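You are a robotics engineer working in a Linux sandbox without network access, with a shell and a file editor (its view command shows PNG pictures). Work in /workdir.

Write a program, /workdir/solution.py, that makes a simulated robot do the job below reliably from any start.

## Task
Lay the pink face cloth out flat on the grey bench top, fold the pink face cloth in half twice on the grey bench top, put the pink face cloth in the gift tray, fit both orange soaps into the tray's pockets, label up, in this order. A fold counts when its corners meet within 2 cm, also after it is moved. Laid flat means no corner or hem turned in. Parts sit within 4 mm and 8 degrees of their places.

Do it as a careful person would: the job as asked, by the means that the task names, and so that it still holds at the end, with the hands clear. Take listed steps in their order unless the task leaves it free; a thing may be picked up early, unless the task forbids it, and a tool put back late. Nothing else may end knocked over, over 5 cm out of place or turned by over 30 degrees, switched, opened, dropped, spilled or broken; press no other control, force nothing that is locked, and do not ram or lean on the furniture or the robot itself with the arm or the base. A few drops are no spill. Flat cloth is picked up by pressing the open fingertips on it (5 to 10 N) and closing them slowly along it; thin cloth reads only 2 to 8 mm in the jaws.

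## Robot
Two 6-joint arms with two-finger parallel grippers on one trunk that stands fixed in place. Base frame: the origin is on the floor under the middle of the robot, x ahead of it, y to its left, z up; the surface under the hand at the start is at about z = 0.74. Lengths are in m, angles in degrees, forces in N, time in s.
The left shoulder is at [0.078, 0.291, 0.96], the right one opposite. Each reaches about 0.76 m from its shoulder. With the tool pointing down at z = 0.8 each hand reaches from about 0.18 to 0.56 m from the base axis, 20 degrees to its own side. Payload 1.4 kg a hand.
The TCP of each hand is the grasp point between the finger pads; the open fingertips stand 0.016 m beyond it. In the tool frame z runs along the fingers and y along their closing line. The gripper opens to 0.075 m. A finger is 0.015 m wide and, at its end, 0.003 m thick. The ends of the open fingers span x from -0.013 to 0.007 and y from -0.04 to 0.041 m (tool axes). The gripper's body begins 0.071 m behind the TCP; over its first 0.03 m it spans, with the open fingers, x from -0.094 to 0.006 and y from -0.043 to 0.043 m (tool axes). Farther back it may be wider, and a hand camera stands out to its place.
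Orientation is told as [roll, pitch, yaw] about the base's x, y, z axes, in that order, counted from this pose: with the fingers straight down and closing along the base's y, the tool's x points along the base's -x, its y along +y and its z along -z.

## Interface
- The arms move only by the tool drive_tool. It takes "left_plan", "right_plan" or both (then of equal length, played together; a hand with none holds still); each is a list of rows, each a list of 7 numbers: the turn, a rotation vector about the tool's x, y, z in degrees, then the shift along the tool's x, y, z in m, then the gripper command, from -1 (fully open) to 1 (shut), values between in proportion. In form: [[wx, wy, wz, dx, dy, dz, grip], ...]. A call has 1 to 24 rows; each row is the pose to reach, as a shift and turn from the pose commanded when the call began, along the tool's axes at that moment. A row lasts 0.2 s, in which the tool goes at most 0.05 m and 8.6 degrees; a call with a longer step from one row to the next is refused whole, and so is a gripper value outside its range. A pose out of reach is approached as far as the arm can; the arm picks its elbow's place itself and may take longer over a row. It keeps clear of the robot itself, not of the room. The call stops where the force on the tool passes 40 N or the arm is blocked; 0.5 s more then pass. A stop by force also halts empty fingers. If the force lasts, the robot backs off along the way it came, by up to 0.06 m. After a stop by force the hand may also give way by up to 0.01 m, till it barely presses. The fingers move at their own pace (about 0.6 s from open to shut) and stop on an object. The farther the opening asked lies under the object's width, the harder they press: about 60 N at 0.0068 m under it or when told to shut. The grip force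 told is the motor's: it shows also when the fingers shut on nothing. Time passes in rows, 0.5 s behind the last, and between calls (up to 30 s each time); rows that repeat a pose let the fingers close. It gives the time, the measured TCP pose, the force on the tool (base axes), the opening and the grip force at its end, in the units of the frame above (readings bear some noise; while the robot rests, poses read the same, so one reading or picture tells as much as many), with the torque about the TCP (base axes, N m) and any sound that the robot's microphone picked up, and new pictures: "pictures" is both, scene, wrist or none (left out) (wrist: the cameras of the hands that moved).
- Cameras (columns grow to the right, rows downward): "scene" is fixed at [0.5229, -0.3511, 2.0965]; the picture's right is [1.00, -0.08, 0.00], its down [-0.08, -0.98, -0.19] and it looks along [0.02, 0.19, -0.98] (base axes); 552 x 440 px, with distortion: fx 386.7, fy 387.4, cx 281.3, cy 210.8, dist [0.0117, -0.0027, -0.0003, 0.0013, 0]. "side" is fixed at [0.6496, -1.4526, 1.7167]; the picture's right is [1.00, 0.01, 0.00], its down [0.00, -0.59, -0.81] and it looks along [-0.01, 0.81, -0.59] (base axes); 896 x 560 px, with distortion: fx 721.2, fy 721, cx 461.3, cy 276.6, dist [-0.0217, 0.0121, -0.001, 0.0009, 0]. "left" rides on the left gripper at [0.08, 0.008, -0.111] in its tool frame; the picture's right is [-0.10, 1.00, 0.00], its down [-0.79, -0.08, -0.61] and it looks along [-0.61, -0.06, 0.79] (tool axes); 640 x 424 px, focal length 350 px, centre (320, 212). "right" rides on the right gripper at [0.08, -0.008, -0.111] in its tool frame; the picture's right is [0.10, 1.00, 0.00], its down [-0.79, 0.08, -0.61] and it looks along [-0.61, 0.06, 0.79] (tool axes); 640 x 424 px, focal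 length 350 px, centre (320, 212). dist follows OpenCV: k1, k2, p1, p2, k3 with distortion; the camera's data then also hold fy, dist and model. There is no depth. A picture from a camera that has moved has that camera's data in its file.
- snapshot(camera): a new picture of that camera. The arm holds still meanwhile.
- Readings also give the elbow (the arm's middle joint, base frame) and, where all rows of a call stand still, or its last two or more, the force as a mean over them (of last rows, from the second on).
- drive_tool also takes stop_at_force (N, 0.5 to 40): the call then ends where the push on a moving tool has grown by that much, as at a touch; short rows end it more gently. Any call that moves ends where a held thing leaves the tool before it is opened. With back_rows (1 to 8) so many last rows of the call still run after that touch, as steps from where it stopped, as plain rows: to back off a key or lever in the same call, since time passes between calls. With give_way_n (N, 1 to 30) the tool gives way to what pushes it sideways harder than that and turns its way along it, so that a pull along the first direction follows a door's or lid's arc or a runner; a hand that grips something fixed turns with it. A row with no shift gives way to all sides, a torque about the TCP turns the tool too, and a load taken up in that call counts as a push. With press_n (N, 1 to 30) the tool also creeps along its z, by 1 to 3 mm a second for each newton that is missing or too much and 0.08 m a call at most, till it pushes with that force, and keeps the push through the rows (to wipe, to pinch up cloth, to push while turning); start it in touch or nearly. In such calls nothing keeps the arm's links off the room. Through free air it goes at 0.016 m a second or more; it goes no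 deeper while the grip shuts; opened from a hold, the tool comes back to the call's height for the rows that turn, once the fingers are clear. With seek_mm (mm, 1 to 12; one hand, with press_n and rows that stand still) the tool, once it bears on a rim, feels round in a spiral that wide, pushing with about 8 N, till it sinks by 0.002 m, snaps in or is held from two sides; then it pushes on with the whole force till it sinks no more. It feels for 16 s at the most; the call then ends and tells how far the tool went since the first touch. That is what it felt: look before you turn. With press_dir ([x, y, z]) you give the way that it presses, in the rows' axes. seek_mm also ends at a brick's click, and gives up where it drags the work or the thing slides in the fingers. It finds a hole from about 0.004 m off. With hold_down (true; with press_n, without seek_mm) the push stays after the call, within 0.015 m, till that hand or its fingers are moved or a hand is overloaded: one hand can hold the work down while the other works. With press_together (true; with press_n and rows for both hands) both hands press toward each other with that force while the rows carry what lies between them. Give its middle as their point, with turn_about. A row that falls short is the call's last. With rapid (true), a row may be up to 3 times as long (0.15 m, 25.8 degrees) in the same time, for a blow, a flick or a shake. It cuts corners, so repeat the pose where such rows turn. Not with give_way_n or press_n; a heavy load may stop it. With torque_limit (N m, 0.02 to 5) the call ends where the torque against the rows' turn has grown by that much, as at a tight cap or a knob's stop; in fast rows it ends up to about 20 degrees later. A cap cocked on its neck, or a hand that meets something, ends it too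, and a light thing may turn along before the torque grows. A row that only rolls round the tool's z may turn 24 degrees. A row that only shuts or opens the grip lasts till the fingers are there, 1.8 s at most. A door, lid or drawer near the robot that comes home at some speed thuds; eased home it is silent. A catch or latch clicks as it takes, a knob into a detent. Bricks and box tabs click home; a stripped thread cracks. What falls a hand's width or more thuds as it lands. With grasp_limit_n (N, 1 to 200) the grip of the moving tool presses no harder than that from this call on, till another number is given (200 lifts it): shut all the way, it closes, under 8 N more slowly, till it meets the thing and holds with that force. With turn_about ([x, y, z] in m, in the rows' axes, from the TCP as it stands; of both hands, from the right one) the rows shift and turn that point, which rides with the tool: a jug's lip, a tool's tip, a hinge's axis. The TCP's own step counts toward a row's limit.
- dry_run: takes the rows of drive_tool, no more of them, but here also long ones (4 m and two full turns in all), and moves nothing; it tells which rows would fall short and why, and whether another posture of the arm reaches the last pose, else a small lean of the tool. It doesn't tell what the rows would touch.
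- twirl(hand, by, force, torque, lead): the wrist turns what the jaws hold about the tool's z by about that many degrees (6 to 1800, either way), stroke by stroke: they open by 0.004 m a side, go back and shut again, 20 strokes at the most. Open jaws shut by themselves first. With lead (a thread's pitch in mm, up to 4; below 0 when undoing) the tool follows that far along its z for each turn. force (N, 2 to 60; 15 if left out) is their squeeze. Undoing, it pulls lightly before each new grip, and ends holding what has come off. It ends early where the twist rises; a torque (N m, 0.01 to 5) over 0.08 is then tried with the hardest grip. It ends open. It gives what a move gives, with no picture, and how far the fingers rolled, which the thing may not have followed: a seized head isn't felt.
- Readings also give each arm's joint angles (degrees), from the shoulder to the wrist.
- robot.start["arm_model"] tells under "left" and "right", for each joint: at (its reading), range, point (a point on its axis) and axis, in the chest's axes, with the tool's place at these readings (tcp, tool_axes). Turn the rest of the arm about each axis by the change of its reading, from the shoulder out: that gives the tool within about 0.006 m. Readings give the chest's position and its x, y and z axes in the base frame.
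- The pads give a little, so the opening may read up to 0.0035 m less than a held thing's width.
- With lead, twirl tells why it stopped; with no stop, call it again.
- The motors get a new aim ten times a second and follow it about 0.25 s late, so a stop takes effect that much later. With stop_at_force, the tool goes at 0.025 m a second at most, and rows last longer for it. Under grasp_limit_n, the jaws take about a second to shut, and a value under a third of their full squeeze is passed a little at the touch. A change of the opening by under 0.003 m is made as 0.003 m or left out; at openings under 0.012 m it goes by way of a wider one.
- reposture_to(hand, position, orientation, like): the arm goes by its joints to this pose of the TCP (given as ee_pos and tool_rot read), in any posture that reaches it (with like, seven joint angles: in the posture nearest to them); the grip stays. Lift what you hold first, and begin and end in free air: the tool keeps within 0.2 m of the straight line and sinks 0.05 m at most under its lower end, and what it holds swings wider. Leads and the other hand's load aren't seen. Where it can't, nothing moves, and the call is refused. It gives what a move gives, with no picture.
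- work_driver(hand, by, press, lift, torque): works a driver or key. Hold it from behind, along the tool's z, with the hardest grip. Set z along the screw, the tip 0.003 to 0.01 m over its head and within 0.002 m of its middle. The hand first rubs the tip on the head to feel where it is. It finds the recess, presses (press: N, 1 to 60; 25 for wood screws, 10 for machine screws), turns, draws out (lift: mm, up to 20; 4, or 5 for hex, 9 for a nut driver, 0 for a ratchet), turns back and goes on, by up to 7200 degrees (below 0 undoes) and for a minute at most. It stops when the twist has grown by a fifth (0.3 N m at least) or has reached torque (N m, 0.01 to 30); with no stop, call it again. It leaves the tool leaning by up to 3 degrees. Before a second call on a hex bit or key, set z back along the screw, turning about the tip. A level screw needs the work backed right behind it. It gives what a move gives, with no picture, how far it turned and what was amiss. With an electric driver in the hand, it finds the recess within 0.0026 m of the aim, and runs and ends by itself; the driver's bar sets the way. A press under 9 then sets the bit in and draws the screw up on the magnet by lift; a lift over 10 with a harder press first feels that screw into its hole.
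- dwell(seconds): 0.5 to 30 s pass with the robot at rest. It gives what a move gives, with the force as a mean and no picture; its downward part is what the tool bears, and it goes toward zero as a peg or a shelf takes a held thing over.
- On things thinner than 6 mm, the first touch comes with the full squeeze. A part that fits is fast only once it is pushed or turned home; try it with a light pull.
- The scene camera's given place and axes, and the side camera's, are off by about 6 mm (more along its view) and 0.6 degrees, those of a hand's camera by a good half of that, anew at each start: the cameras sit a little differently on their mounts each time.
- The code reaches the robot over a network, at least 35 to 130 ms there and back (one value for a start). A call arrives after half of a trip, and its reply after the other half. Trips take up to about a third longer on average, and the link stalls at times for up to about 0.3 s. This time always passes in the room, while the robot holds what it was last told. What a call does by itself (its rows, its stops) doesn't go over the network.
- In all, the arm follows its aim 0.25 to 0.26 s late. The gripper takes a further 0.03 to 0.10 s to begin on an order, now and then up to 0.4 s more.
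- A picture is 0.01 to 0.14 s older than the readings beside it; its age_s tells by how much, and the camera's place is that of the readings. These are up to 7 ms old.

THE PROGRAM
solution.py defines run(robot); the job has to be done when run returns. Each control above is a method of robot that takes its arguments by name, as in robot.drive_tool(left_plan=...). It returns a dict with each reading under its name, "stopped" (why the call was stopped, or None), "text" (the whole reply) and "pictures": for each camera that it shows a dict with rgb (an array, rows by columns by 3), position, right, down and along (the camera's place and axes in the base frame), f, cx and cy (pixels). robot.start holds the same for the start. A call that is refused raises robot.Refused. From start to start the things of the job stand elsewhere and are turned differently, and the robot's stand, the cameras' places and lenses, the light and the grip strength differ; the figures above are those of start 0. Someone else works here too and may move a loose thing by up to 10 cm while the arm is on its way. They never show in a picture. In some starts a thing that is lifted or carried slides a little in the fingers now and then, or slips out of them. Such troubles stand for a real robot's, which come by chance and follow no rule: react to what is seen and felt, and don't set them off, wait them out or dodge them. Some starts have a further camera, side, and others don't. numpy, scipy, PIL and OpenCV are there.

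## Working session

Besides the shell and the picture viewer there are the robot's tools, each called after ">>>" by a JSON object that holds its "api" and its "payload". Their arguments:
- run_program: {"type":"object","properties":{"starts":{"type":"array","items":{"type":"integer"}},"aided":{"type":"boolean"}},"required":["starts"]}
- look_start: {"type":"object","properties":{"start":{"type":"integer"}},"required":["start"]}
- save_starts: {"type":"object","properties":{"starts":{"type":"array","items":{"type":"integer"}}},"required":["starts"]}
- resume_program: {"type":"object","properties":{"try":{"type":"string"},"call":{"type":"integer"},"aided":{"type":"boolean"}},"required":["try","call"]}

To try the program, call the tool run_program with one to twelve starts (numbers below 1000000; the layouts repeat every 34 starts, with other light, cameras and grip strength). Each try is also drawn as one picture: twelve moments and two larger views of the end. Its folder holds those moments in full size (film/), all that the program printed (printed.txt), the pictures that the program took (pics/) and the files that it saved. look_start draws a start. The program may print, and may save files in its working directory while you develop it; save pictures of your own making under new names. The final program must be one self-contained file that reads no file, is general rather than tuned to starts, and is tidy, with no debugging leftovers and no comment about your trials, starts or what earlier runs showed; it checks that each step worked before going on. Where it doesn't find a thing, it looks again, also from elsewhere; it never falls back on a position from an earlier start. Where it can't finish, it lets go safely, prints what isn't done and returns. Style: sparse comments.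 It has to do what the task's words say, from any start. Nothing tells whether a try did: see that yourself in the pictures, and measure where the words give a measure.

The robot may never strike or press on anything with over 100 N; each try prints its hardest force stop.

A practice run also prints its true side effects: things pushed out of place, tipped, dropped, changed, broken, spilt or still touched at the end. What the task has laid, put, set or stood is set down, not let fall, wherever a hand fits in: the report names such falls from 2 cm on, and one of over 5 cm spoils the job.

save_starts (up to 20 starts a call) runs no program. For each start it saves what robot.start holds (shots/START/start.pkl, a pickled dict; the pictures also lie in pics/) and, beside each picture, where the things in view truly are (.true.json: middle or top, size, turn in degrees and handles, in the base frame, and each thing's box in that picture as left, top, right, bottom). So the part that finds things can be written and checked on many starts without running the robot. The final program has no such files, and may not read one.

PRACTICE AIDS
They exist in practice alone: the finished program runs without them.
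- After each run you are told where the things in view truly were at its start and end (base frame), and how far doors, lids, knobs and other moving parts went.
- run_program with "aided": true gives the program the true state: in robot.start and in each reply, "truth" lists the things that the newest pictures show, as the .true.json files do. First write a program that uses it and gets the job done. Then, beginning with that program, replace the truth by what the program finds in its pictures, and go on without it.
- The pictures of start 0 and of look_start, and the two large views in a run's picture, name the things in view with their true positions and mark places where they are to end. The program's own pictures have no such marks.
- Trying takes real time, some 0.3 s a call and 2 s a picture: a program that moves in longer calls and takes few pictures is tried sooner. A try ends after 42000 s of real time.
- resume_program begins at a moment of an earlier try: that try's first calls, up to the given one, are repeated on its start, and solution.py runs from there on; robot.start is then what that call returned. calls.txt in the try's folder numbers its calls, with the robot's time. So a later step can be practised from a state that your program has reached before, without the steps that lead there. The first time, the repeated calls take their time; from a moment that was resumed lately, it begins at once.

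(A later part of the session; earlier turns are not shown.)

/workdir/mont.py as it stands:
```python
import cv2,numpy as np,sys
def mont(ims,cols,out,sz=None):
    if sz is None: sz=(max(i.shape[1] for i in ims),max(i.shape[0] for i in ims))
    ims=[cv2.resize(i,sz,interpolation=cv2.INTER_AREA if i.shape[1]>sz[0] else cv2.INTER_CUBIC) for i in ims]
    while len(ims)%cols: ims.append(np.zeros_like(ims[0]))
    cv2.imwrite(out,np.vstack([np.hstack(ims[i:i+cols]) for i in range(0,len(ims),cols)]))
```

```bash
cd /workdir; sed -n 243,425p src/e_cloth.py
```

```text
        return self.look()

    # Spreading

    def staleness(self, xy):
        return sum(norm(xy - old) < 0.03 for old in self.tried[-10:] + 4 * self.doubled)

    def hems(self, outline):
        """Pairs of corners that may be the ends of one hem: (doubt, corner, next corner), the likeliest first."""
        corners = [c for c in outline.corners if sum(norm(c.xy - old) < 0.045 for old in self.doubled) < 2]
        found = []
        for i, a in enumerate(corners):
            for b in (corners[(i + k) % len(corners)] for k in (1, 2, 3)[:len(corners) - 1]):
                length = norm(b.xy - a.xy)
                doubt = (abs(length - CLOTH) + outline.bulge(a, b)
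                         + 0.002 * (max(a.angle - 100, 0) + max(b.angle - 100, 0)))
                if doubt < 0.065 and length < CLOTH + 0.02:
                    found.append((1000 * doubt + 5 * (self.staleness(a.xy) + self.staleness(b.xy)), a, b))
        return sorted(found, key=lambda f: f[0])

    def lay_stop(self, hand, x, z):
        return self.place(0.025 + x, SIGN[hand] * (CLOTH / 2 - 0.018)), z

    def hem_holds(self, a, b):
        """Ways for both hands to take a hem by its ends: (cost, spots, orientations at the end)."""
        inward = left_of(unit(b.xy - a.xy))
        for pair, by_edge in itertools.product(((a, b), (b, a)), (True, False)):
            ends, side = dict(zip(HANDS, pair)), unit(pair[0].xy - pair[1].xy)
            square = wrap(bearing(left_of(self.ahead)) - bearing(side))
            if abs(square) > 92:
                continue
            if by_edge:
                places = {h: c.xy - SIGN[h] * 0.018 * side + 0.012 * inward for h, c in ends.items()}
                options = {h: grasps(h, places[h] + self.shift[h], along(inward, 7), 20) for h in HANDS}
            else:
                places = {h: c.xy + 0.02 * c.inward for h, c in ends.items()}
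                options = {h: grasps(h, places[h] + self.shift[h], across(c.inward), 40) for h, c in ends.items()}
            for hand in HANDS:
                xy, z = self.lay_stop(hand, 0, 0)
                finals = [tool(yaw_of(R) + square, 12) for _, R in options[hand]]
                options[hand] = [o for o, R in zip(options[hand], finals)
                                 if abs(wrap(yaw_of(R) - bearing(xy - base_of(hand)[:2]))) < 106]
            found = pair_of_grasps(places, options, 0.025)
            if found:
                cost, turns = found
                spots = {h: Spot(places[h] + 0.016 * inward, c.xy, turns[h], inward) if by_edge
                         else Spot(places[h], c.xy, turns[h]) for h, c in ends.items()}
                cost = (0.2 * cost + 0.1 * abs(square) + 0.5 * max(abs(square) - 68, 0)
                        + (0 if by_edge else 15 + 20 * (pair[0] is b)))
                yield cost, spots, {h: tool(yaw_of(turns[h]) + square, 12) for h in HANDS}

    def hang_and_lay(self, outline, spots, turns):
        """Lift a hem till the cloth hangs free, then draw it down flat toward the robot."""
        log('LAY', 'corner' if spots['left'].inward is None else 'edge', *[s.mark.round(2) for s in spots.values()])  #DEV

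        def ways(*stops):
            return {h: [self.lay_stop(h, share * x, z) for x, z in stops] for h in HANDS}

        share = 1.0
        while share > 0.75 and max(norm(way[0][0] + self.shift[h] - base_of(h)[:2])
                                   for h, way in ways((0.34, 0)).items()) > 0.73:
            share -= 0.02

        self.tried += [s.mark for s in spots.values()]
        if not (self.pinch(outline.points, spots, 0.044)
                and self.carry({h: [(s.at, 0.04)] for h, s in spots.items()}, {h: s.R for h, s in spots.items()})):
            return
        # A thick hold may be a crease and not a corner: it is used only when met for the second time.
        doubled = [h for h in spots if self.rig.width(h) > 0.0056]
        if doubled and not self.doubled:
            log('NOTE doubled')  #DEV
            self.doubled = [spots[h].mark for h in doubled]
            return
        self.doubled = 2 * [self.place(0, SIGN[h] * CLOTH / 2) for h in doubled]
        if self.carry(ways((0.15, 0.2), (0.26, 0.31), (0.34, 0.295)), turns, 0.03, hold=3):
            self.carry(ways((0.34, 0.275), (0.34, 0.275), (0.25, 0.24), (0.16, 0.165), (0.095, 0.09), (0.06, 0.055),
                            (0.035, 0.032), (0.015, 0.017), (0, 0.008)), turns, 0.12, rapid=True)

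    def drags_to_bring(self, outline, a, b):
        """Drags by either end of a hem, costed by how well it then lies for both hands."""
        drags = []
        for corner, other, sign in ((a, b, 1), (b, a, -1)):
            for x in np.arange(0.0, 0.26, 0.03):
                for y in np.arange(-0.13, 0.2, 0.03):
                    to = self.place(x, y)
                    swing, buckle = swing_of(corner.xy, outline.centre, to)
                    if buckle < 20 and norm(to - corner.xy) > 0.05:
                        end = to + rz(math.radians(swing))[:2, :2] @ (other.xy - corner.xy)
                        cost = (norm(to - self.place(0.04, 0.13 * sign)) ** 2
                                + norm(end - self.place(0.04, -0.13 * sign)) ** 2
                                + 20 * min((end - self.near) @ self.ahead + 0.03, 0) ** 2)
                        drags.append((cost + 0.01 * self.staleness(corner.xy) + 0.001 * buckle, corner, to))
        return drags

    def drags_to_open(self, outline):
        """Long outward drags, by the corners that look most like the cloth's own."""
        drags = []
        for corner in outline.corners:
            for x, y, cost in ((-0.03, 0.12, 0), (-0.03, 0.04, 3), (0, -0.12, 15), (0.24, 0.17, 45), (0.2, -0.1, 55)):
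                to = self.place(x, y)
                way = to - corner.xy
                if norm(way) > 0.08:
                    cost += (2 * max(corner.angle - 100, 0) + 15 * self.staleness(corner.xy)
                             + 20 * unit(way) @ corner.inward + 250 * (corner.xy - outline.centre) @ self.ahead
                             + 200 * max(0.23 - norm(way), 0) + 1.5 * swing_of(corner.xy, outline.centre, to)[1])
                    drags.append((cost, corner, to))
        return drags

    def within_reach(self, drags):
        """For each corner its cheapest drag that a hand can make: (hand, spot, where to)."""
        options, done = {}, set()
        for _, corner, to in sorted(drags, key=lambda d: d[0]):
            at = corner.xy + 0.02 * corner.inward
            if corner not in options:
                options[corner] = [(*o, h) for h in HANDS
                                   for o in grasps(h, at + self.shift[h], across(corner.inward), 60)[:1]]
            usable = [o for o in options[corner] if norm(to - base_of(o[2])[:2]) < 0.62]
            if usable and corner not in done:
                done.add(corner)
                _, R, hand = min(usable, key=lambda o: o[0])
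                yield hand, Spot(at, corner.xy, R), to

    def drag(self, outline, hand, spot, to):
        self.tried.append(spot.mark)
        log('PULL', hand, spot.mark, to)  #DEV
        if self.pinch(outline.points, {hand: spot}, 0.044, 3):
            way, azimuth = to - spot.mark, bearing(to - base_of(hand)[:2])
            yaw = wrap(yaw_of(spot.R) - azimuth) + swing_of(spot.mark, outline.centre, to)[0]
            if self.carry({hand: [(spot.at + 0.15 * way, 0.04)]}, {hand: spot.R}, 0.03):
                self.doubled = []
                self.carry({hand: [(spot.at + 0.9 * way, 0.025), (spot.at + way, 0.007)]},
                           {hand: tool(azimuth + np.clip(yaw, -95, 95))}, 0.03)

    def shake_out(self, outline):
        """Lift the cloth by one point till it hangs free, and draw it down over the work area."""
        holds = []
        for corner, depth in itertools.product(outline.corners, (0.025, 0.045, 0.07)):
            at = corner.xy + depth * corner.inward
            inside, outside = -self.overhang(at), (abs(self.in_tray(at)) - TRAY[:2]).max()
            for hand in HANDS if max(inside, outside) > 0.033 else ():
                holds += [(cost + 600 * depth + 25 * self.staleness(corner.xy), hand, Spot(at, corner.xy, R), inside > 0)
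                          for cost, R in grasps(hand, at + self.shift[hand], across(corner.inward), 60)[:1]]
        if not holds:
            raise Failed('no hand can pinch the cloth')
        _, hand, spot, on_bed = min(holds, key=lambda h: h[0])
        log('SHAKE', hand, spot.at, on_bed)  #DEV
        self.tried.append(spot.mark)
        self.doubled = []
        base, near = base_of(hand)[:2], self.place(0, 0.05 * SIGN[hand] - 0.03)
        far = near + 0.22 * self.ahead
        far = base + min(norm(far - base), 0.62) * unit(far - base)
        turn = {hand: tool(bearing(far - base))}
        if (self.pinch(outline.points, {hand: spot}, 0.044, 3, level=BED_LEVEL * on_bed)
                and self.carry({hand: [(spot.at, 0.1)]}, {hand: spot.R})
                and self.carry({hand: [(spot.at, 0.33), (far, 0.4)]}, turn, 0.035, hold=4)):
            self.carry({hand: [(far, 0.3), ((far + near) / 2, 0.1), (near, 0.025), (near, 0.007)]}, turn, 0.035)

    def moves(self, outline):
        """The moves that may spread the cloth further, the best first."""
        hems = self.hems(outline) if outline.area > 0.56 * CLOTH ** 2 else []
        holds = [(doubt + cost, *hold) for doubt, *hem in hems[:4] for cost, *hold in self.hem_holds(*hem)]
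        log('  holds', [round(h[0]) for h in holds], [round(h[0]) for h in hems])  #DEV
        for cost, *hold in sorted(holds, key=lambda h: h[0])[:3]:
            if cost < hems[0][0] + 55:
                yield self.hang_and_lay, *hold
        for drags in [self.drags_to_bring(outline, *hem[1:]) for hem in hems[:1]] + [self.drags_to_open(outline)]:
            for drag in self.within_reach(drags):
                yield self.drag, *drag
        yield self.shake_out,

    def spread(self, outline, tangled):
        """Work on the cloth till it lies flat where both hands can fold it."""
        stuck, best, idle = 0, 0.0, 6 * tangled
        for _ in range(40):
            if outline.is_flat() and self.near_corners(outline):
                return outline
            if outline.area > best + 0.002:
                best, idle = outline.area, idle * (not best)
            if idle > 5 or self.touches_tray(outline):
                moves, best, idle = [(self.shake_out,)], 0.0, -1
            else:
                moves = list(itertools.islice(self.moves(outline), stuck // 2 + 1))
            move, *details = moves[stuck // 2 % len(moves)]
```

```bash
cd /workdir; cat src/a_base.py src/c_rig.py
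```

```text
"""Spread a face cloth, fold it twice, lay it in the gift tray and seat two soaps."""
import itertools
import math
import re

import cv2
import numpy as np
from scipy.optimize import least_squares
from scipy.spatial.transform import Rotation as Rot

BENCH = 0.74
TIP = 0.016
SPAN = 0.075
CLOTH = 0.265
SIGN = {'left': 1.0, 'right': -1.0}
HANDS = tuple(SIGN)
UP = np.array([0.0, 0.0, 1.0])
DOWN = np.diag([-1.0, 1.0, -1.0])


class Failed(Exception):
    """A step that did not work."""


# ---------------------------------------------------------------- geometry

def norm(v):
    return float(np.linalg.norm(v))


def unit(v):
    return np.asarray(v, float) / max(norm(v), 1e-9)


def bearing(v):
    return math.degrees(math.atan2(v[1], v[0]))


def heading(a):
    return np.array([math.cos(math.radians(a)), math.sin(math.radians(a))])


def left_of(v):
    return np.array([-v[1], v[0]])


def wrap(a, period=360):
    return (a + period / 2) % period - period / 2


def rx(a):
    c, s = math.cos(a), math.sin(a)
    return np.array([[1, 0, 0], [0, c, -s], [0, s, c]])


def ry(a):
    c, s = math.cos(a), math.sin(a)
    return np.array([[c, 0, s], [0, 1, 0], [-s, 0, c]])


def rz(a):
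    c, s = math.cos(a), math.sin(a)
    return np.array([[c, -s, 0], [s, c, 0], [0, 0, 1]])


def turn_of(vector):
    return cv2.Rodrigues(np.asarray(vector, float))[0]


def turn_between(a, b):
    return Rot.from_matrix(a.T @ b).as_rotvec()


def tool(yaw, pitch=0.0, roll=0.0):
    """Fingers down and closing across `yaw`; pitch points them along it, roll to its left."""
    return rz(math.radians(yaw)) @ rx(math.radians(roll)) @ ry(-math.radians(pitch)) @ DOWN


def over(xy, height, R):
    """TCP position that has the fingertips `height` above the bench at xy."""
    return np.array([xy[0], xy[1], BENCH + height]) - TIP * R[:, 2]


def tips(p, R):
    return p + TIP * R[:, 2]


# ---------------------------------------------------------------- arm model

UPPER, FORE, WRIST, BEND = 0.264, 0.2522, 0.0737, math.radians(13.76)
HAND = np.array([0.044, 0.0, 0.1666])
LIMITS = np.radians([[-144, 169], [-84, 114], [38, 171], [-82, 82], [7, 173], [-112, 112]])
STIFFNESS = np.array([80.0, 80.0, 80.0, 10.0, 10.0, 10.0])
FRICTION = np.radians([0.3, 1.2, 0.9, 0.65, 0.4, 0.55])
# Spheres round the gripper, the wrist and the camera: tool x, y, z and radius.
BULK = np.array([[0, 0.03, 0, 0.012], [0, -0.03, 0, 0.012], [-0.02, 0.04, -0.09, 0.022],
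                 [-0.02, -0.04, -0.09, 0.022], [-0.06, 0, -0.095, 0.045],
                 [-0.044, 0, -0.1666, 0.069], [0.09, 0, -0.111, 0.02]])
PLATFORM = np.array([0.175, 0.41, 0.865])


def base_of(hand):
    return np.array([0.06, 0.3 * SIGN[hand], 0.96])


def forward(hand, q):
    """TCP position, orientation and position Jacobian at joint angles q."""
    s = SIGN[hand]
    A = rz(-s * q[0])

    def link(a):
        return A[:, 0] * math.sin(a) + UP * math.cos(a)

    shoulder = base_of(hand) + 0.02 * A[:, 0]
    elbow = shoulder + UPPER * link(q[1])
    knuckle = elbow + FORE * link(q[1] + q[2] - BEND)
    pitch = q[1] + q[2] + q[3]
    wrist = knuckle + WRIST * link(pitch)
    B = A @ ry(pitch - math.pi)
    C = B @ rx(s * (q[4] - math.pi / 2))
    R = C @ rz(s * q[5]) @ DOWN
    p = wrist + R @ HAND
    axes = np.array([-s * UP, A[:, 1], A[:, 1], A[:, 1], s * B[:, 0], s * C[:, 2]])
    points = np.array([base_of(hand), shoulder, elbow, knuckle, wrist, wrist])
    return p, R, np.cross(axes, p - points).T


def inverse(hand, p, R):
    s = SIGN[hand]
    w = p - R @ HAND - base_of(hand)
    azimuth = math.atan2(w[1], w[0])
    M = rz(-azimuth) @ R @ DOWN
    pitch = math.atan2(M[0, 2], M[2, 2]) + math.pi
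    x = math.hypot(w[0], w[1]) - 0.02 - WRIST * math.sin(pitch)
    z = w[2] - WRIST * math.cos(pitch)
    k = (x * x + z * z - UPPER ** 2 - FORE ** 2) / (2 * UPPER * FORE)
    if abs(k) > 1:
        return None
    bend = math.acos(k)
    lift = math.atan2(x, z) - math.atan2(FORE * math.sin(bend), UPPER + FORE * k)
    side = math.asin(-max(-1.0, min(1.0, M[1, 2])))
    return np.array([-s * azimuth, lift, bend + BEND, pitch - lift - bend - BEND,
                     s * side + math.pi / 2, s * math.atan2(M[1, 0], M[1, 1])])


def reaches(hand, p, R):
    q = inverse(hand, p, R)
    if q is None or (q < LIMITS[:, 0]).any() or (q > LIMITS[:, 1]).any():
        return False
    centres = p + BULK[:, :3] @ R.T
    beyond = np.maximum(np.c_[centres[:, 0], abs(centres[:, 1]), centres[:, 2]] - PLATFORM, 0)
    post = np.linalg.norm(centres[:, :2] - base_of(hand)[:2], axis=1) - 0.06
    return bool((np.minimum(np.linalg.norm(beyond, axis=1), post) > BULK[:, 3]).all())


def gap_between(a, b):
    """Free room between two grippers at poses a and b."""
    ca, cb = a[0] + BULK[:, :3] @ a[1].T, b[0] + BULK[:, :3] @ b[1].T
    return float((np.linalg.norm(ca[:, None] - cb, axis=2) - BULK[:, 3, None] - BULK[:, 3]).min())


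def leaning(hand, xy, height, R):
    """The pose nearest to R with the fingertips at a place, leaning as far as the reach needs."""
    out = unit(np.asarray(xy) - base_of(hand)[:2])
    axis = np.array([out[1], -out[0], 0])
    for twist in (0, 10, -10, 20, -20, 35, -35):
        for tilt in [*range(0, 76, 2), *range(-2, -30, -2)]:
            Q = turn_of(axis * math.radians(tilt)) @ rz(math.radians(twist)) @ R
            if reaches(hand, over(xy, height, Q), Q):
                return over(xy, height, Q), Q
    raise Failed(f'the {hand} hand cannot reach [{xy[0]:.2f}, {xy[1]:.2f}]')


def grasps(hand, xy, wanted, slack=0):
    """Ways to set the fingertips down at xy, near one of the (yaw, roll) wanted: (cost, orientation)."""
    found = []
    margin = 0.012 * unit(np.asarray(xy) - base_of(hand)[:2])
    for rank, (yaw, roll) in enumerate(wanted):
        for off in range(-slack, slack + 1, 10 if slack > 20 else 5):
            for pitch in range(-32, 37, 4):
                R = tool(yaw + off, pitch, roll)
                if all(reaches(hand, over(xy + k * margin, z, R), R) for k, z in ((-0.5, -0.02), (1, 0), (1, 0.04))):
                    found.append((abs(off) + 0.7 * abs(pitch) + 12 * rank, R))
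    return sorted(found, key=lambda f: f[0])


def across(direction):
    """Both ways of closing the fingers across a direction."""
    return [(bearing(direction), 0), (bearing(direction) + 180, 0)]


def along(inward, lean):
    """Both ways of closing the fingers along a direction, pointing into it by `lean`."""
    return [(bearing(inward) - 90, lean), (bearing(inward) + 90, -lean)]


def yaw_of(R):
    return bearing(R[:, 1]) - 90


def pitch_of(R):
    return math.degrees(math.asin(R[:2, 2] @ heading(yaw_of(R))))


# ---------------------------------------------------------------- motion

class Arm:
    """What one arm was told, what it is meant to do, and how it lags."""

    def __init__(self, pose, width):
        self.sent = self.goal = pose
        self.width = width
        self.adrift = False
        self.side = np.zeros(6)
        self.lead = np.array([-FRICTION, FRICTION])
        self.mounts = []
        self.grey = None


class Rig:
    """Moves the hands through absolute poses, leading each joint by its friction."""

    def __init__(self, robot):
        self.robot = robot
        self.reply = robot.start
        self.scene = None, None
        self.has_side = 'side' in self.reply.get('pictures', {})
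        self.arms = {h: Arm(self.pose(h), 0.0 if self.squeeze(h) > 3 else self.width(h)) for h in HANDS}
        for hand in HANDS:
            if hand in self.reply.get('pictures', {}):
                self.hand_view(hand)

    def pose(self, hand):
        R = Rot.from_euler('xyz', self.reply[hand + '_tool_rot'], degrees=True).as_matrix() @ DOWN
        return np.array(self.reply[hand + '_ee_pos'], float), R

    def width(self, hand):
        return self.reply[hand + '_width']

    def squeeze(self, hand):
        return self.reply[hand + '_finger_force']

    def aims(self, hand, poses, push):
        arm = self.arms[hand]
        before, aims = inverse(hand, *arm.goal), []
        for p, R, width in poses:
            q = inverse(hand, p, R)
            if q is not None and before is not None:
                arm.side = np.clip(arm.side + (q - before) / math.radians(0.25), -1, 1)
                lead = arm.lead.mean(0) + arm.side * (arm.lead[1] - arm.lead[0]) / 2
                if push:
                    lead = lead - push * forward(hand, q)[2][2] / STIFFNESS
                p, R, _ = forward(hand, q + lead)
            aims.append((p, R, width))
            before = q
        return aims

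    @staticmethod
    def subdivide(starts, paths, step, degrees):
        rows, now = {h: [] for h in paths}, dict(starts)
        for stops in zip(*paths.values()):
            legs, count = {}, 1
            for hand, stop in zip(paths, stops):
                p0, R0, w0 = now[hand]
                now[hand] = p, R, w = [old if new is None else new for old, new in zip(now[hand], stop)]
                legs[hand] = p0, R0, w0, p - p0, turn_between(R0, R), w - w0
                count = max(count, math.ceil(norm(p - p0) / step - 1e-6),
                            math.ceil(math.degrees(norm(legs[hand][4])) / degrees - 1e-6))
            for hand, (p0, R0, w0, dp, dr, dw) in legs.items():
                rows[hand] += [(p0 + f * dp, R0 @ turn_of(f * dr), w0 + f * dw)
                               for f in np.arange(1, count + 1) / count]
        return rows

    def plans(self, rows):
        plans = {}
        for hand, poses in rows.items():
            (p0, R0), before = self.arms[hand].sent, np.zeros(3)
            plan = plans[hand + '_plan'] = []
            for p, R, width in poses:
                turn = np.degrees(turn_between(R0, R))
                before = min((turn, turn - 360 * unit(turn)), key=lambda t: norm(t - before))
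                plan.append(np.r_[before, R0.T @ (p - p0), np.clip(round(1 - 2 * width / SPAN, 4), -1, 1)].tolist())
        return plans

    def feasible(self, rows):
        sparse = {h: r[::-math.ceil(len(r) / 24)][::-1] for h, r in rows.items()}
        text = self.robot.dry_run(**self.plans(sparse))['text']
        if 'fall short' in text: log('  | DRY', text[:200])  #DEV
        return 'fall short' not in text

    def move(self, paths, step=0.03, push=0.0, hold=0, check=False, pictures=None, **options):
        """Play paths of (position, orientation, opening), None keeping a value; True if not cut short."""
        arms = {h: self.arms[h] for h in paths}
        sides = {h: a.side for h, a in arms.items()}
        pace = 3 if options.get('rapid') else 1
        poses = self.subdivide({h: (*a.goal, a.width) for h, a in arms.items()}, paths, step, 7.5 * pace)
        aims = {h: self.aims(h, poses[h], push) for h in arms}
        rows = self.subdivide({h: (*a.sent, a.width) for h, a in arms.items()}, aims, 0.049 * pace, 8.4 * pace)
        if check and not self.feasible(rows):
            for hand, arm in arms.items():
                arm.side = sides[hand]
            return False
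        rows = {h: r + r[-1:] * hold for h, r in rows.items()}
        left = len(next(iter(rows.values())))
        while left:
            done = min(left, 24)
            extra = {'pictures': pictures} if pictures and done == left else {}
            self.reply = self.robot.drive_tool(**self.plans({h: r[:done] for h, r in rows.items()}),
                                               **options, **extra)
            dev_reply(self.reply)  #DEV
            short = re.findall(r'out of reach.*?row (\d+).*?short by ([\d.]+) m', self.reply['text'])
            if short:
                done = min(int(row) for row, _ in short)
            for hand, arm in arms.items():
                *arm.sent, arm.width = rows[hand][done - 1]
                arm.adrift |= bool(short)
            if self.reply['stopped'] or any(float(by) > 0.003 for _, by in short):
                for hand, arm in arms.items():
                    arm.goal, arm.side = self.pose(hand), np.zeros(6)
                    if self.reply['stopped']:
                        arm.sent = arm.goal
                return False
            rows, left = {h: r[done:] for h, r in rows.items()}, left - done
        for hand, arm in arms.items():
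            arm.goal = poses[hand][-1][:2]
        return True

    def stay(self, hands, rows=1, **options):
        return self.move({h: [(None, None, None)] * rows for h in hands}, **options)

    def grip(self, hands, width, **options):
        return self.move({h: [(None, None, width)] for h in hands}, **options)

    def travel(self, goals, width=None, then=None, **options):
        """Go to poses through free air along the joints' own arcs, and on through `then`."""
        paths = {}
        for hand, goal in goals.items():
            q0, q1 = inverse(hand, *self.arms[hand].goal), inverse(hand, *goal)
            paths[hand] = [(*goal, width)] if q0 is None else (q0, q1)
        count = 1
        for hand, ends in paths.items():
            if len(ends) == 2:
                (p0, R0), (p1, R1) = self.arms[hand].goal, goals[hand]
                count = max(count, math.ceil(norm(p1 - p0) / 0.037),
                            math.ceil(math.degrees(norm(turn_between(R0, R1))) / 7))
        for hand, ends in paths.items():
            if len(ends) == 2:
                floor = min(self.arms[hand].goal[0][2], goals[hand][0][2])
                steps = [forward(hand, ends[0] + (ends[1] - ends[0]) * k / count)[:2] for k in range(1, count + 1)]
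                paths[hand] = [(np.r_[p[:2], max(p[2], floor)], R, width) for p, R in steps]
            else:
                paths[hand] = ends * count
            paths[hand] += then[hand] if then else []
        return self.move(paths, step=0.044, check=True, **options)

    def settle(self, hands, within=0.002, tries=3, **options):
        """Work off what the joints' friction has left of the error."""
        for _ in range(tries):
            astray = []
            for hand in hands:
                arm, now = self.arms[hand], self.pose(hand)
                if norm(now[0] - arm.goal[0]) < within and norm(turn_between(now[1], arm.goal[1])) < 0.02:
                    continue
                wanted, reached = inverse(hand, *arm.goal), inverse(hand, *now)
                if wanted is None or reached is None:
                    continue
                astray.append(hand)
                for j, error in enumerate(wanted - reached):
                    if abs(error) > math.radians(0.07):
                        if abs(arm.side[j]) > 0.9:
                            arm.lead[int(arm.side[j] > 0), j] += 0.9 * error
                        arm.side[j] = math.copysign(1, error)
                arm.lead = np.clip(arm.lead, np.array([-FRICTION, FRICTION]) - 0.025,
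                                   np.array([-FRICTION, FRICTION]) + 0.025)
            if not astray:
                break
            self.stay(hands, 2, **options)

    def rise(self, hands, height, width=None):
        """Straight up until the fingertips are that high."""
        paths = {}
        for hand in hands:
            p, R = self.arms[hand].goal
            end = tips(p, R)
            if end[2] < BENCH + height - 0.002:
                paths[hand] = [(*leaning(hand, end[:2], height, R), width)]
        return self.move(paths) if paths else True

    def park(self, hands=HANDS):
        """Out of the way at the sides, with open fingers."""
        goals = {}
        for hand in hands:
            R = tool(55 * SIGN[hand])
            goal = over((0.21, 0.53 * SIGN[hand]), 0.17, R), R
            if norm(self.arms[hand].goal[0] - goal[0]) > 0.01:
                goals[hand] = goal
        self.rise(goals, 0.1)
        if goals and not self.travel(goals, SPAN):
            for hand in goals:
                self.arms[hand].adrift = True
        for hand, (p, R) in goals.items():
            arm = self.arms[hand]
            if arm.adrift:
                rpy = Rot.from_matrix(R @ DOWN).as_euler('xyz', degrees=True)
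                try:
                    self.reply = self.robot.reposture_to(hand=hand, position=p.tolist(), orientation=rpy.tolist())
                except self.robot.Refused:
                    continue
                dev_show(self, hand, 'reposture')  #DEV
                arm.sent = arm.goal = self.pose(hand) if self.reply['stopped'] else (p, R)
                arm.side, arm.adrift = np.zeros(6), False

    def hand_view(self, hand):
        """The hand camera's picture in the last reply, placed by the fingertips that it shows."""
        if hand not in self.reply.get('pictures', {}):
            self.stay([hand], pictures='wrist')
        arm, view = self.arms[hand], View(self.reply['pictures'][hand])
        p, R = self.pose(hand)
        if self.width(hand) > 0.035 and self.squeeze(hand) < 2:
            error = view.mount_error(p, R, self.width(hand))
            if error is not None:
                arm.mounts.append(error)
        if arm.mounts:
            view.at = view.at + R @ np.median(arm.mounts, 0)
        view.hide_gripper(p, R, self.width(hand))
        view.balance()
        return view

    def fixed_view(self, camera='scene'):
        reply = self.robot.snapshot(camera=camera)
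        dev_reply(reply)  #DEV
        view = View(reply['pictures'][camera])
        ahead = [[0.3, -0.3, BENCH], [0.75, -0.3, BENCH], [0.75, 0.35, BENCH], [0.3, 0.35, BENCH]]
        region = cv2.fillConvexPoly(np.zeros_like(view.seen), view.pixels(ahead).astype(np.int32), 1)
        view.balance(region > 0)
        return view

    def outlooks(self):
        """Views of the bench: the scene camera's first, then those from elsewhere."""
        self.park()
        if self.scene[0] is not self.reply:
            self.scene = self.reply, self.fixed_view()
        yield self.scene[1]
        yield self.fixed_view()
        if self.has_side:
            yield self.fixed_view('side')
        for y in (0.25, 0.0):
            for hand in HANDS:
                R = tool(0, 55)
                if self.travel({hand: leaning(hand, (0.4, y * SIGN[hand]), 0.4, R)}, hold=1, pictures='wrist'):
                    view = self.hand_view(hand)
                    self.park()
                    yield view

    def search(self, finder, what):
        for view in self.outlooks():
            found = finder(view)
            if found:
                return found
        raise Failed(f'{what} is not to be seen')
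```

```bash
cd /workdir; cat src/b_vision.py src/g_run.py src/z_dev.py src/x33.py src/x31.py; cat st.sh
```

```text
# ---------------------------------------------------------------- pictures

# Corners of a finger in the tool frame, y counted outward from its pad.
FINGER = np.array([[0.008, 0, 0.016], [0.008, 0.003, 0.016], [-0.013, 0, 0.016], [-0.013, 0.003, 0.016],
                   [0.007, 0.025, -0.05], [0.007, -0.001, -0.05], [-0.05, -0.001, -0.05],
                   [-0.04, 0.028, -0.05], [0.007, 0.025, -0.075]])
HOUSING = np.array([[x, y, z] for x in (0.006, -0.09) for y in (-0.046, 0.046) for z in (-0.056, -0.1)])


class View:
    """A picture with its camera, and its colours as measured against the grey bench."""

    def __init__(self, picture):
        self.rgb = np.asarray(picture['rgb'], np.float32)
        self.at = np.array(picture['position'], float)
        u, _, vt = np.linalg.svd([picture['right'], picture['down'], picture['along']])
        self.axes = u @ vt
        self.K = np.array([[picture['f'], 0, picture['cx']],
                           [0, picture.get('fy') or picture['f'], picture['cy']], [0, 0, 1.0]])
        self.dist = np.array(np.zeros(5) if picture.get('dist') is None else picture['dist'], float)
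        self.seen = np.ones(self.rgb.shape[:2], np.uint8)
        self.grey = None

    def pixels(self, points):
        c = (np.asarray(points, float) - self.at) @ self.axes.T
        depth = np.maximum(c[..., 2], 1e-3)
        x, y = c[..., 0] / depth, c[..., 1] / depth
        k1, k2, p1, p2, k3 = self.dist
        r2 = np.minimum(x * x + y * y, 2.0)
        g = 1 + r2 * (k1 + r2 * (k2 + r2 * k3))
        x, y = x * g + 2 * p1 * x * y + p2 * (r2 + 2 * x * x), y * g + p1 * (r2 + 2 * y * y) + 2 * p2 * x * y
        return np.stack([self.K[0, 0] * x + self.K[0, 2], self.K[1, 1] * y + self.K[1, 2]], -1)

    def hide(self, points):
        hull = cv2.convexHull(self.pixels(points).astype(np.int32))
        cv2.fillConvexPoly(self.seen, hull, 0)
        cv2.polylines(self.seen, [hull], True, 0, 4)

    def hide_gripper(self, p, R, width):
        for part in [HOUSING] + [(FINGER + [0, width / 2, 0]) * [1, s, 1] for s in (1, -1)]:
            self.hide(p + part @ R.T)

    def hide_pink(self):
        r, g, b = cv2.split(cv2.blur(self.rgb, (5, 5)) / self.grey)
        pink = (r > 1.1 * g) & (g - b < 0.03 * g + 0.4 * (r - g))
        pink = cv2.morphologyEx(pink.astype(np.uint8), cv2.MORPH_OPEN, np.ones((7, 7), np.uint8))
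        self.seen[cv2.dilate(pink, np.ones((9, 9), np.uint8)) > 0] = 0

    def mount_error(self, p, R, width):
        """How far the camera sits from its given place, in tool axes, going by the fingertips."""
        ends = p + np.array([[0.007, s * (width / 2 + 0.0016), TIP] for s in (1, -1)]) @ R.T
        grey = cv2.GaussianBlur(self.rgb.mean(2), (0, 0), 0.8)
        found = []
        for u, v in self.pixels(ends).astype(int):
            window = grey[v - 30:v + 40, u - 32:u + 33]
            dark, bright = np.percentile(window, (4, 60))
            labels = cv2.connectedComponents((window < (dark + bright) / 2).astype(np.uint8))[1]
            rows, columns = np.nonzero(labels == np.bincount(labels[-1], minlength=2)[1:].argmax() + 1)
            if bright < 1.6 * dark or not len(rows) or rows.min() < 3:
                return None
            end = columns[rows < rows.min() + 3]
            if np.ptp(end) > 14:
                return None
            found.append([u - 32 + end.mean(), v - 30 + rows.min() - 0.5])
        fit = least_squares(lambda d: (self.pixels(ends - R @ d) - found).ravel(), np.zeros(3), x_scale=0.001)
        return fit.x if abs(fit.fun).max() < 4 and norm(fit.x) < 0.015 else None

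    def balance(self, region=None):
        """Take the commonest nearly colourless tone as the bench's grey."""
        rgb = cv2.blur(self.rgb, (5, 5))
        use = (self.seen > 0) if region is None else region
        px = rgb[use & (rgb.max(2) < 250) & (rgb.min(2) > 45)][::3]
        ab = np.log(px[:, [0, 2]] / px[:, 1:2])
        plain = (ab[:, 0] < 0.12) & (abs(ab[:, 1] + 0.03) < 0.18) & (ab[:, 0] > -0.22)
        self.grey = np.median(px[plain], 0) if plain.sum() > 200 else np.full(3, 160.0)


class Patch:
    """A view redrawn from straight above on a level plane; columns run along x, rows along y."""

    def __init__(self, view, low, high, res, z=BENCH + 0.003):
        self.low, self.res = np.array(low, float), res
        xs, ys = np.meshgrid(np.arange(low[0], high[0], res), np.arange(low[1], high[1], res))
        uv = view.pixels(np.stack([xs, ys, np.full_like(xs, z)], -1)).astype(np.float32)
        rgb = cv2.remap(view.rgb, uv, None, cv2.INTER_LINEAR, borderMode=cv2.BORDER_REPLICATE)
        self.seen = cv2.remap(view.seen, uv, None, cv2.INTER_NEAREST) > 0
        self.xy = np.stack([xs, ys], -1)
        rgb = cv2.GaussianBlur(rgb, (0, 0), 0.8)
        self.glare = rgb[..., 0] > 249
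        rgb = rgb * (view.grey[1] / view.grey)
        self.light = rgb[..., 1] / view.grey[1]
        self.red = (rgb[..., 0] - rgb[..., 1]) / (rgb[..., 1] + 12)
        self.yellow = (rgb[..., 1] - rgb[..., 2]) / (rgb[..., 1] + 12)
        self.rgb = rgb  #DEV

    def place(self, px):
        return self.low + np.asarray(px, float) * self.res

    def pink(self):
        level = np.where(self.yellow < 0.03 + 0.4 * self.red, self.red, 0).astype(np.float32)
        size = int(0.03 / self.res) | 1
        smooth = cv2.blur(level, (size // 5 | 1, size // 5 | 1))
        peak = cv2.dilate(smooth, np.ones((size, size), np.uint8))
        # The cloth is the first thing to be overexposed, and then loses its colour.
        mask = (level > np.clip(0.5 * peak, 0.06, 0.17)) | (self.glare & (self.yellow < 0.09))
        mask &= self.seen & (self.light > 0.2)
        return cv2.morphologyEx(mask.astype(np.uint8), cv2.MORPH_OPEN, np.ones((3, 3), np.uint8))

    def wood(self):
        return ramp(self.yellow, 0.08, 0.18) * ramp(self.red, -0.08, -0.02) * self.seen

    def mean_over(self, level, yaw, *boxes):
        """At each place, the mean level in boxes (x, y, half length, half width) turned by yaw."""
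        half = int(max(math.hypot(abs(x) + a, abs(y) + b) for x, y, a, b in boxes) / self.res) + 2
        xy = np.stack(np.meshgrid(*[np.arange(-half, half + 1) * self.res] * 2), -1)
        u, v = xy @ heading(yaw), xy @ heading(yaw + 90)
        kernel = sum(np.clip(0.5 + np.minimum(a - abs(u - x), b - abs(v - y)) / self.res, 0, 1)
                     for x, y, a, b in boxes)
        return cv2.filter2D(level.astype(np.float32), -1, kernel / kernel.sum(), borderType=cv2.BORDER_CONSTANT)


def ramp(level, start, end):
    return np.clip((level - start) / (end - start), 0, 1)


def fit_line(points):
    middle = points.mean(0)
    return middle, np.linalg.svd(points - middle, full_matrices=False)[2][0]


def crossing(a, b):
    return a[0] + a[1] * np.linalg.solve(np.c_[a[1], -b[1]], b[0] - a[0])[0]


class Corner:
    def __init__(self, index, xy, inward, angle):
        self.index, self.xy, self.inward, self.angle = index, xy, inward, angle


class Outline:
    """The cloth's silhouette: points 2 mm apart, anticlockwise, and its corners."""

    STEP = 0.002

    def __init__(self, points):
        if cv2.contourArea(points.astype(np.float32), True) < 0:
            points = points[::-1]
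        points = sum(np.roll(points, k, 0) for k in range(-2, 3)) / 5
        ring = np.vstack([points, points[:1]])
        run = np.r_[0, np.cumsum(np.linalg.norm(np.diff(ring, axis=0), axis=1))]
        at = np.arange(0, run[-1], self.STEP)
        self.points = np.c_[np.interp(at, run, ring[:, 0]), np.interp(at, run, ring[:, 1])]
        m = cv2.moments((self.points * 1000).astype(np.float32))
        self.area = m['m00'] / 1e6
        self.centre = np.array([m['m10'], m['m01']]) / m['m00'] / 1000
        self.corners = self.find_corners()

    def stretch(self, a, b):
        return self.points[np.arange(a, b + 1) % len(self.points)]

    def find_corners(self):
        pts = self.points
        ahead = np.roll(pts, -14, 0) - np.roll(pts, -3, 0)
        behind = np.roll(pts, 3, 0) - np.roll(pts, 14, 0)
        bend = wrap(np.degrees(np.arctan2(ahead[:, 1], ahead[:, 0]) - np.arctan2(behind[:, 1], behind[:, 0])))
        bend = sum(np.roll(bend, k) for k in range(-3, 4)) / 7
        peak = np.max([np.roll(bend, k) for k in range(-12, 13)], 0)
        corners = []
        for i in np.flatnonzero((bend >= peak) & (bend > 38)):
            inward = unit(unit(ahead[i]) - unit(behind[i]))
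            near = self.stretch(i - 6, i + 6)
            k = int(np.argmin(near @ inward))
            corners.append(Corner(i + k - 6, near[k], inward, 180 - bend[i]))
        return corners

    def between(self, a, b):
        return self.stretch(a.index, a.index + (b.index - a.index) % len(self.points))

    def bulge(self, a, b):
        """How far the outline strays from the straight line from corner a on to corner b."""
        return float(abs((self.between(a, b) - a.xy) @ left_of(unit(b.xy - a.xy))).max())

    def quad(self):
        """The four crossings of the sides of the enclosing rectangle, each side fitted by itself."""
        box = cv2.boxPoints(cv2.minAreaRect((self.points * 1000).astype(np.float32))) / 1000
        if cv2.contourArea(box.astype(np.float32), True) < 0:
            box = box[::-1]
        ends = [int(np.argmin(np.linalg.norm(self.points - c, axis=1))) for c in box]
        lines = []
        for a, b in zip(ends, ends[1:] + ends[:1]):
            side = self.stretch(a, a + (b - a) % len(self.points))
            lines.append(fit_line(side[len(side) // 10:len(side) - len(side) // 10]))
        return np.array([crossing(lines[i - 1], lines[i]) for i in range(4)])

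    def is_like(self, other):
        return np.linalg.norm(self.points[::5, None] - other.points, axis=2).min(1).mean() < 0.005

    def is_flat(self):
        if self.area < 0.955 * CLOTH ** 2:
            return False
        quad = self.quad()
        sides = np.linalg.norm(quad - np.roll(quad, 1, 0), axis=1)
        cut = max(np.linalg.norm(self.points - c, axis=1).min() for c in quad)
        return sides.min() > 0.955 * CLOTH and cut < 0.011

    def is_folded(self, length, width):
        """Whether it is about a rectangle of these shares of the cloth's side."""
        if not -0.02 < self.area / CLOTH ** 2 - length * width < 0.075:
            return False
        quad = self.quad()
        sides = np.sort(np.linalg.norm(quad - np.roll(quad, 1, 0), axis=1))
        return abs(sides - 0.01 - CLOTH * np.repeat([width, length], 2)).max() < 0.035


def find_cloth(view):
    patch = Patch(view, (0.05, -0.85), (1.0, 0.95), 0.0015)
    mask = cv2.morphologyEx(patch.pink(), cv2.MORPH_CLOSE, np.ones((3, 3), np.uint8))
    contours = cv2.findContours(mask, cv2.RETR_EXTERNAL, cv2.CHAIN_APPROX_NONE)[0]
    best, most = None, 0.03
    for contour in contours:
        if 0.006 < cv2.contourArea(contour) * patch.res ** 2 < 1.4 * CLOTH ** 2:
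            inside = cv2.drawContours(np.zeros_like(mask), [contour], 0, 1, -1) > 0
            pinkness = np.percentile(patch.red[inside] - patch.yellow[inside], 80)
            if pinkness > most:
                best, most = contour, pinkness
    return None if best is None else Outline(patch.place(best[:, 0]))


def match_outline(view, points, xy, radius, search, z):
    """Where a hand camera sees the stretch of the outline round xy: the shift, or None."""
    res, half = 0.001, 1.5 * radius + search
    patch = Patch(view, xy - half, xy + half, res, BENCH + z)
    sample = np.where(patch.seen, 2.0 * patch.pink() - 1, 0)
    pad = int(search / res)
    drawn = np.zeros(np.add(sample.shape, 2 * pad), np.uint8)
    cv2.fillPoly(drawn, [np.round(((points - patch.low) / res + pad) * 8).astype(np.int32)], 1, shift=3)
    drawn = 2 * drawn.astype(np.float32) - 1
    shifts = (pad - np.stack(np.meshgrid(np.arange(2 * pad + 1), np.arange(2 * pad + 1)), -1)) * res
    shift = np.zeros(2)
    for spread in (max(radius, 0.8 * search), radius, radius):
        weight = np.exp(-((patch.xy - xy - shift) ** 2).sum(-1) / (2 * spread ** 2)) * patch.seen
        if (weight * (sample > 0)).sum() < 0.03 * weight.sum():
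            return None
        score = cv2.matchTemplate(drawn, (sample * weight / weight.sum()).astype(np.float32), cv2.TM_CCORR)
        best = np.unravel_index(np.argmax(score - 0.015 * (shifts ** 2).sum(-1) / search ** 2), score.shape)
        shift = shifts[best]
    DBG['match'] = round(float(score[best]), 2)  #DEV
    return shift if score[best] > 0.7 and abs(shift).max() < search else None


def span_of(view, xy, way, out, heights):
    """The length of a fold's lower part from its free end to its crease, along the side near xy; or None."""
    span = 0.0
    for ahead, z in zip((way, -way), heights):
        patch = Patch(view, xy - 0.17, xy + 0.17, 0.0008, BENCH + z)
        mask = cv2.morphologyEx(patch.pink(), cv2.MORPH_CLOSE, np.ones((5, 5), np.uint8))
        contours = cv2.findContours(mask, cv2.RETR_EXTERNAL, cv2.CHAIN_APPROX_NONE)[0]
        if not contours:
            return None
        x, y = np.array([ahead, out]) @ (patch.place(max(contours, key=cv2.contourArea)[:, 0]) - xy).T
        end = abs(y - 0.015) < 0.05
        end &= x > x[end].max(initial=0) - 0.02
        depth = y[end].max(initial=0) - y
        lane = end & (depth > 0.025) & (depth < 0.06)
        if not lane.any():
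            return None
        span += np.median(x[lane])
    return span


def run(robot):
    rig = Rig(robot)
    cloth, soaps = Cloth(rig), Soaps(rig)
    left = ['folding the cloth and putting it in the tray', 'fitting the soaps']
    try:
        for step in (cloth.finish, soaps.fill):
            step()
            left.pop(0)
    except (Failed, robot.Refused) as why:
        print(f'Not done: {" and ".join(left)} ({why}).')
    try:
        cloth.let_go()
        rig.park()
    except (Failed, robot.Refused) as why:
        print(f'The hands could not be parked ({why}).')
import time, traceback
np.set_printoptions(precision=3, suppress=True, linewidth=220)
LOG = open('log.txt', 'w'); T0 = time.time(); TRUTH = {}; NOW = [0]; VAR = {}
def log(*a): print(*a, file=LOG, flush=True)
def dev_reply(r):
    NOW[0] = r.get('time_s', NOW[0])
    soaps = []
    for t in r.get('truth') or []:
        TRUTH[t['name']] = t
        if 'guest soap' in t['name']: soaps.append(t)
    if soaps: TRUTH['soaps'] = soaps
    extra = [l for l in r['text'].split('\n') if l.startswith(('stopped', 'left hand', 'right hand', 'sound', 'heard'))]
    if extra: log('  |', str(extra)[:230])
def dev_show(rig, hands, tag):
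    for h in ([hands] if isinstance(hands, str) else hands):
        p, R = rig.pose(h); L = rig.reply
        log(f"  {tag:7s} t={L['time_s']:.0f} {h[0]} p={p} e={((p - rig.arms[h].goal[0]) * 1000).round(1)} rot={np.round(L[h + '_tool_rot'])} F={np.round(L.get(h + '_mean force', L[h + '_wrist_force']))} w={L[h + '_width']} ff={L[h + '_finger_force']}")
def dev_side(rig):
    try: dev_reply(rig.robot.snapshot(camera='side'))
    except Exception: pass
def dev_outline(o):
    c = TRUTH.get('pink face cloth'); s = ''
    if c:
        oc = np.array(c['own_corners']); s = f"open={c['lies_open']} top={c['top_z']} oc={oc.round(3).tolist()}"
    log(f"LOOK t={NOW[0]:.0f}/{time.time() - T0:.0f} area={o.area / CLOTH ** 2:.2f} angles={[round(k.angle) for k in o.corners]} {s}")
def dev_gaps(tag, u, v):
    c = TRUTH.get('pink face cloth')
    if not c: return
    oc = np.array(c['own_corners']); B = np.array([u, v])
    log('GAPS', tag, ' '.join(f"{i}-{j}:{((B @ (oc[i, :2] - oc[j, :2])) * 1000).round().astype(int).tolist()}" for i, j in ((1, 0), (2, 3), (0, 3), (1, 2))), 'z', ((oc[:, 2] - BENCH) * 1000).round().astype(int).tolist(), 'max', round(1000 * max(norm(a[:2] - b[:2]) for a in oc for b in oc)))
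def which(robot):
    k = np.array(robot.start['pictures']['scene']['position'])
    return min(KEYS, key=lambda i: np.linalg.norm(KEYS[i] - k))

def dev_pose(pose): return f"{(pose[0] * 1000).round(1)} {Rot.from_matrix(pose[1]).as_euler('xyz', degrees=True).round(1)}".replace('  ', ' ')
def dev_misfit():
    t = TRUTH.get('wooden gift tray')
    if not t: return ''
    tray = level_pose(t['centre'], 0.772, t['yaw'])
    fits = [(misfit(level_pose(s['centre'], s['centre'][2], s['yaw']), tray, k), s['tilt']) for s in TRUTH.get('soaps', []) for k in (0, 1)]
    return ' '.join(f"true {(f[0][0] * 1000).round(1)} {f[0][1]:.0f} {f[1]}" for f in fits if norm(f[0][0][:2]) < 0.04) + f" tray {t['centre'][:2]} {t['yaw']}"

def dev_resync(rig):
    for h in HANDS:
        R = tool(55 * SIGN[h]); p = over((0.21, 0.53 * SIGN[h]), 0.17, R)
        rig.reply = rig.robot.reposture_to(hand=h, position=p.tolist(), orientation=Rot.from_matrix(R @ DOWN).as_euler('xyz', degrees=True).tolist())
        rig.arms[h].sent = rig.arms[h].goal = (p, R)
def true_pairs(u, v):
    """fold 1: {hand: top - bottom}"""
    oc = np.array(TRUTH['pink face cloth']['own_corners']); k = np.argsort(-oc[:, :2] @ v); out = {}
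    for h, pair in zip(HANDS, (k[:2], k[2:])):
        b, t = pair[np.argsort(oc[pair, 2])]; out[h] = (t, b)
    return out
def dev_state(tag, u, v):
    c = TRUTH['pink face cloth']; oc = np.array(c['own_corners']); B = np.array([u, v]); P = VAR.get('pairs')
    if not P: return
    r = lambda a: np.round(np.asarray(a) * 1000).astype(int).tolist()
    A, Bq, C, D = P['right'][1], P['right'][0], P['left'][0], P['left'][1]
    d = lambda i, j: r(B @ (oc[i, :2] - oc[j, :2]))
    far = norm(oc[A, :2] - oc[D, :2]) > 0.15
    log('ST', tag, f"B-A{d(Bq, A)} C-D{d(C, D)}" if far else f"B{d(Bq, A)} C{d(C, A)} D{d(D, A)} max={round(1000 * max(norm(a[:2] - b[:2]) for a in oc for b in oc))}",
        'z', r(oc[[A, Bq, C, D], 2] - BENCH), 'A', r(B @ oc[A, :2]), *(['D', r(B @ oc[D, :2])] if far else []), 'top', r(c['top_z'] - BENCH), f't={NOW[0]:.0f}')
    SHOTS.append((NOW[0], tag, oc[[A, Bq, C, D]].tolist())); __import__('json').dump(SHOTS, open('shots.json', 'w'))
SHOTS = []
dev_gaps = dev_state
def dev_track(tag, job, u, v):
    """own corners (ordered as at the flat look) and fingertips, in u, v"""
    oc = np.array(TRUTH['pink face cloth']['own_corners'])[VAR['order']]; B = np.array([u, v])
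    r = lambda a: np.round(np.asarray(a) * 1000).astype(int).tolist()
    f = lambda p: r(np.r_[B @ p[:2], p[2] - BENCH])
    log('TR', tag, 'L tip', f(tips(*job.rig.pose('left'))), 'C', f(oc[0]), 'D', f(oc[3]), 'sh', r(B @ job.shift['left']), '| R tip', f(tips(*job.rig.pose('right'))), 'B', f(oc[1]), 'A', f(oc[2]), 'sh', r(B @ job.shift['right']), 'top', r(TRUTH['pink face cloth']['top_z'] - BENCH))
def dev_order(quad):
    oc = np.array(TRUTH['pink face cloth']['own_corners'])[:, :2]
    VAR['order'] = k = [int(np.argmin(np.linalg.norm((oc - oc.mean(0)) - (q - quad.mean(0)), axis=1))) for q in quad]
    VAR['pairs'] = dict(left=(k[0], k[3]), right=(k[1], k[2]))
def dev_bite(job, spots, u, v):
    job.rig.stay(HANDS, pictures='wrist'); dev_reply(job.rig.robot.snapshot(camera='scene')); dev_track('pinch', job, u, v)
    oc = np.array(TRUTH['pink face cloth']['own_corners'])[VAR['order']]
    log('BITE', *[f"{h[0]} gauged {(s.at - s.mark) @ u * 1000:.0f} true {265 - (oc[j, :2] - oc[i, :2]) @ u * 1000:.0f}" for (h, s), (i, j) in zip(spots.items(), ((0, 3), (1, 2)))])
def dev_view(job, tag, hand, xy, way):
    P = VAR['pairs']; oc = np.array(TRUTH['pink face cloth']['own_corners'])[[P['right'][1], P['right'][0], P['left'][0], P['left'][1]]]
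    rig = job.rig; pic = dict(rig.reply['pictures'][hand]); pic['rgb'] = np.asarray(pic['rgb'], np.uint8)
    __import__('pickle').dump(dict(pic=pic, pose=rig.pose(hand), hand=hand, xy=xy + job.shift[hand], way=way, oc=oc, mounts=rig.arms[hand].mounts, floor=job.floor[hand]), open(f'view_{tag}_{NOW[0]:.0f}.pkl', 'wb'))
    log('  view', tag, hand)

def dev_tray(job, o):
    w = job.spine; c = points_of(job.tray, BED)[:2]; rel = (o.points - c) @ np.array([w, left_of(w)]).T
    log('BED along', (rel[:, 0].min() * 1000).round(), (rel[:, 0].max() * 1000).round(), 'across', (rel[:, 1].min() * 1000).round(), (rel[:, 1].max() * 1000).round(), 'area', round(o.area / CLOTH ** 2, 3), 'overhang', round(job.overhang(o.points), 3), 'tray', job.tray[0][:2].round(3))
def quiet(f):
    def g(*a, **k):
        try: return f(*a, **k)
        except (KeyError, TypeError): return None
    return g
dev_state, dev_track, dev_order, dev_misfit = map(quiet, (dev_state, dev_track, dev_order, dev_misfit))
real_run=run
def run(robot):
    dev_reply(robot.start); VAR['cap']=CAP
    Soaps.fill=lambda self:None
    try: real_run(robot)
    except Exception: log('  | EXC',traceback.format_exc()[-600:])
    log('END',NOW[0],dev_misfit())
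CAP=450
real_run=run
def run(robot):
    dev_reply(robot.start); VAR['cap']=CAP
    try: real_run(robot)
    except Exception: log('  | EXC',traceback.format_exc()[-600:])
    log('END',NOW[0],dev_misfit())
CAP=420
#!/bin/sh
for d in /workdir/runs/$1_start*; do echo "== ${d##*start}"; grep -E "^ST (fold1|fold2|stow)|NOTE|stopped|EXC|^SLIDE|^SHAKE${2:+|$2}" $d/log.txt | sed 's/ z \[.*top/ top/' | cut -c1-130; done
```

```bash
cd /workdir; ls runs | tail -30 | tr '\n' ' '; echo; cat mm.py; cat runs/050_start108/log.txt | cut -c1-200 | sed -n '/FOLD1/,$p' | head -120; ls runs/050_start108 runs/050_start108/pics | tr '\n' ' '
```

```text
049_start210 049_start211 049_start212 049_start213 049_start214 049_start215 050_start125 050_start128 050_start131 050_start137 050_start138 050_start139 050_start140 050_start205 050_start206 050_start207 050_start213 050_start214 051_start108 051_start110 051_start113 051_start122 051_start129 051_start131 051_start137 051_start138 051_start140 051_start205 051_start206 051_start214 
import cv2,sys
from mont import mont
ims=[]
for a in sys.argv[2:]:
    run,*ns=a.split(',')
    for n in ns:
        import glob
        f=glob.glob(f'runs/{run}/pics/{n}*.png')[0]; im=cv2.imread(f)
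        if 'scene' in f:
            import numpy as np
            h=cv2.cvtColor(im,cv2.COLOR_BGR2LAB)[...,1].astype(int); h=cv2.blur(h.astype(np.float32),(15,15)); y,x=np.unravel_index(h.argmax(),h.shape)
            im=cv2.resize(cv2.getRectSubPix(im,(150,100),(float(x),float(y))),(640,424),interpolation=cv2.INTER_CUBIC)
        elif 'side' not in f: im=im[::-1,::-1].copy()
        cv2.putText(im,run[4:]+' '+n,(3,24),0,0.8,(0,0,255),2); ims.append(im)
mont(ims,int(sys.argv[1]),'v/m0.png',(400,265))cat: runs/050_start108/log.txt: No such file or directory
ls: cannot access 'runs/050_start108': No such file or directory
ls: cannot access 'runs/050_start108/pics': No such file or directory
```

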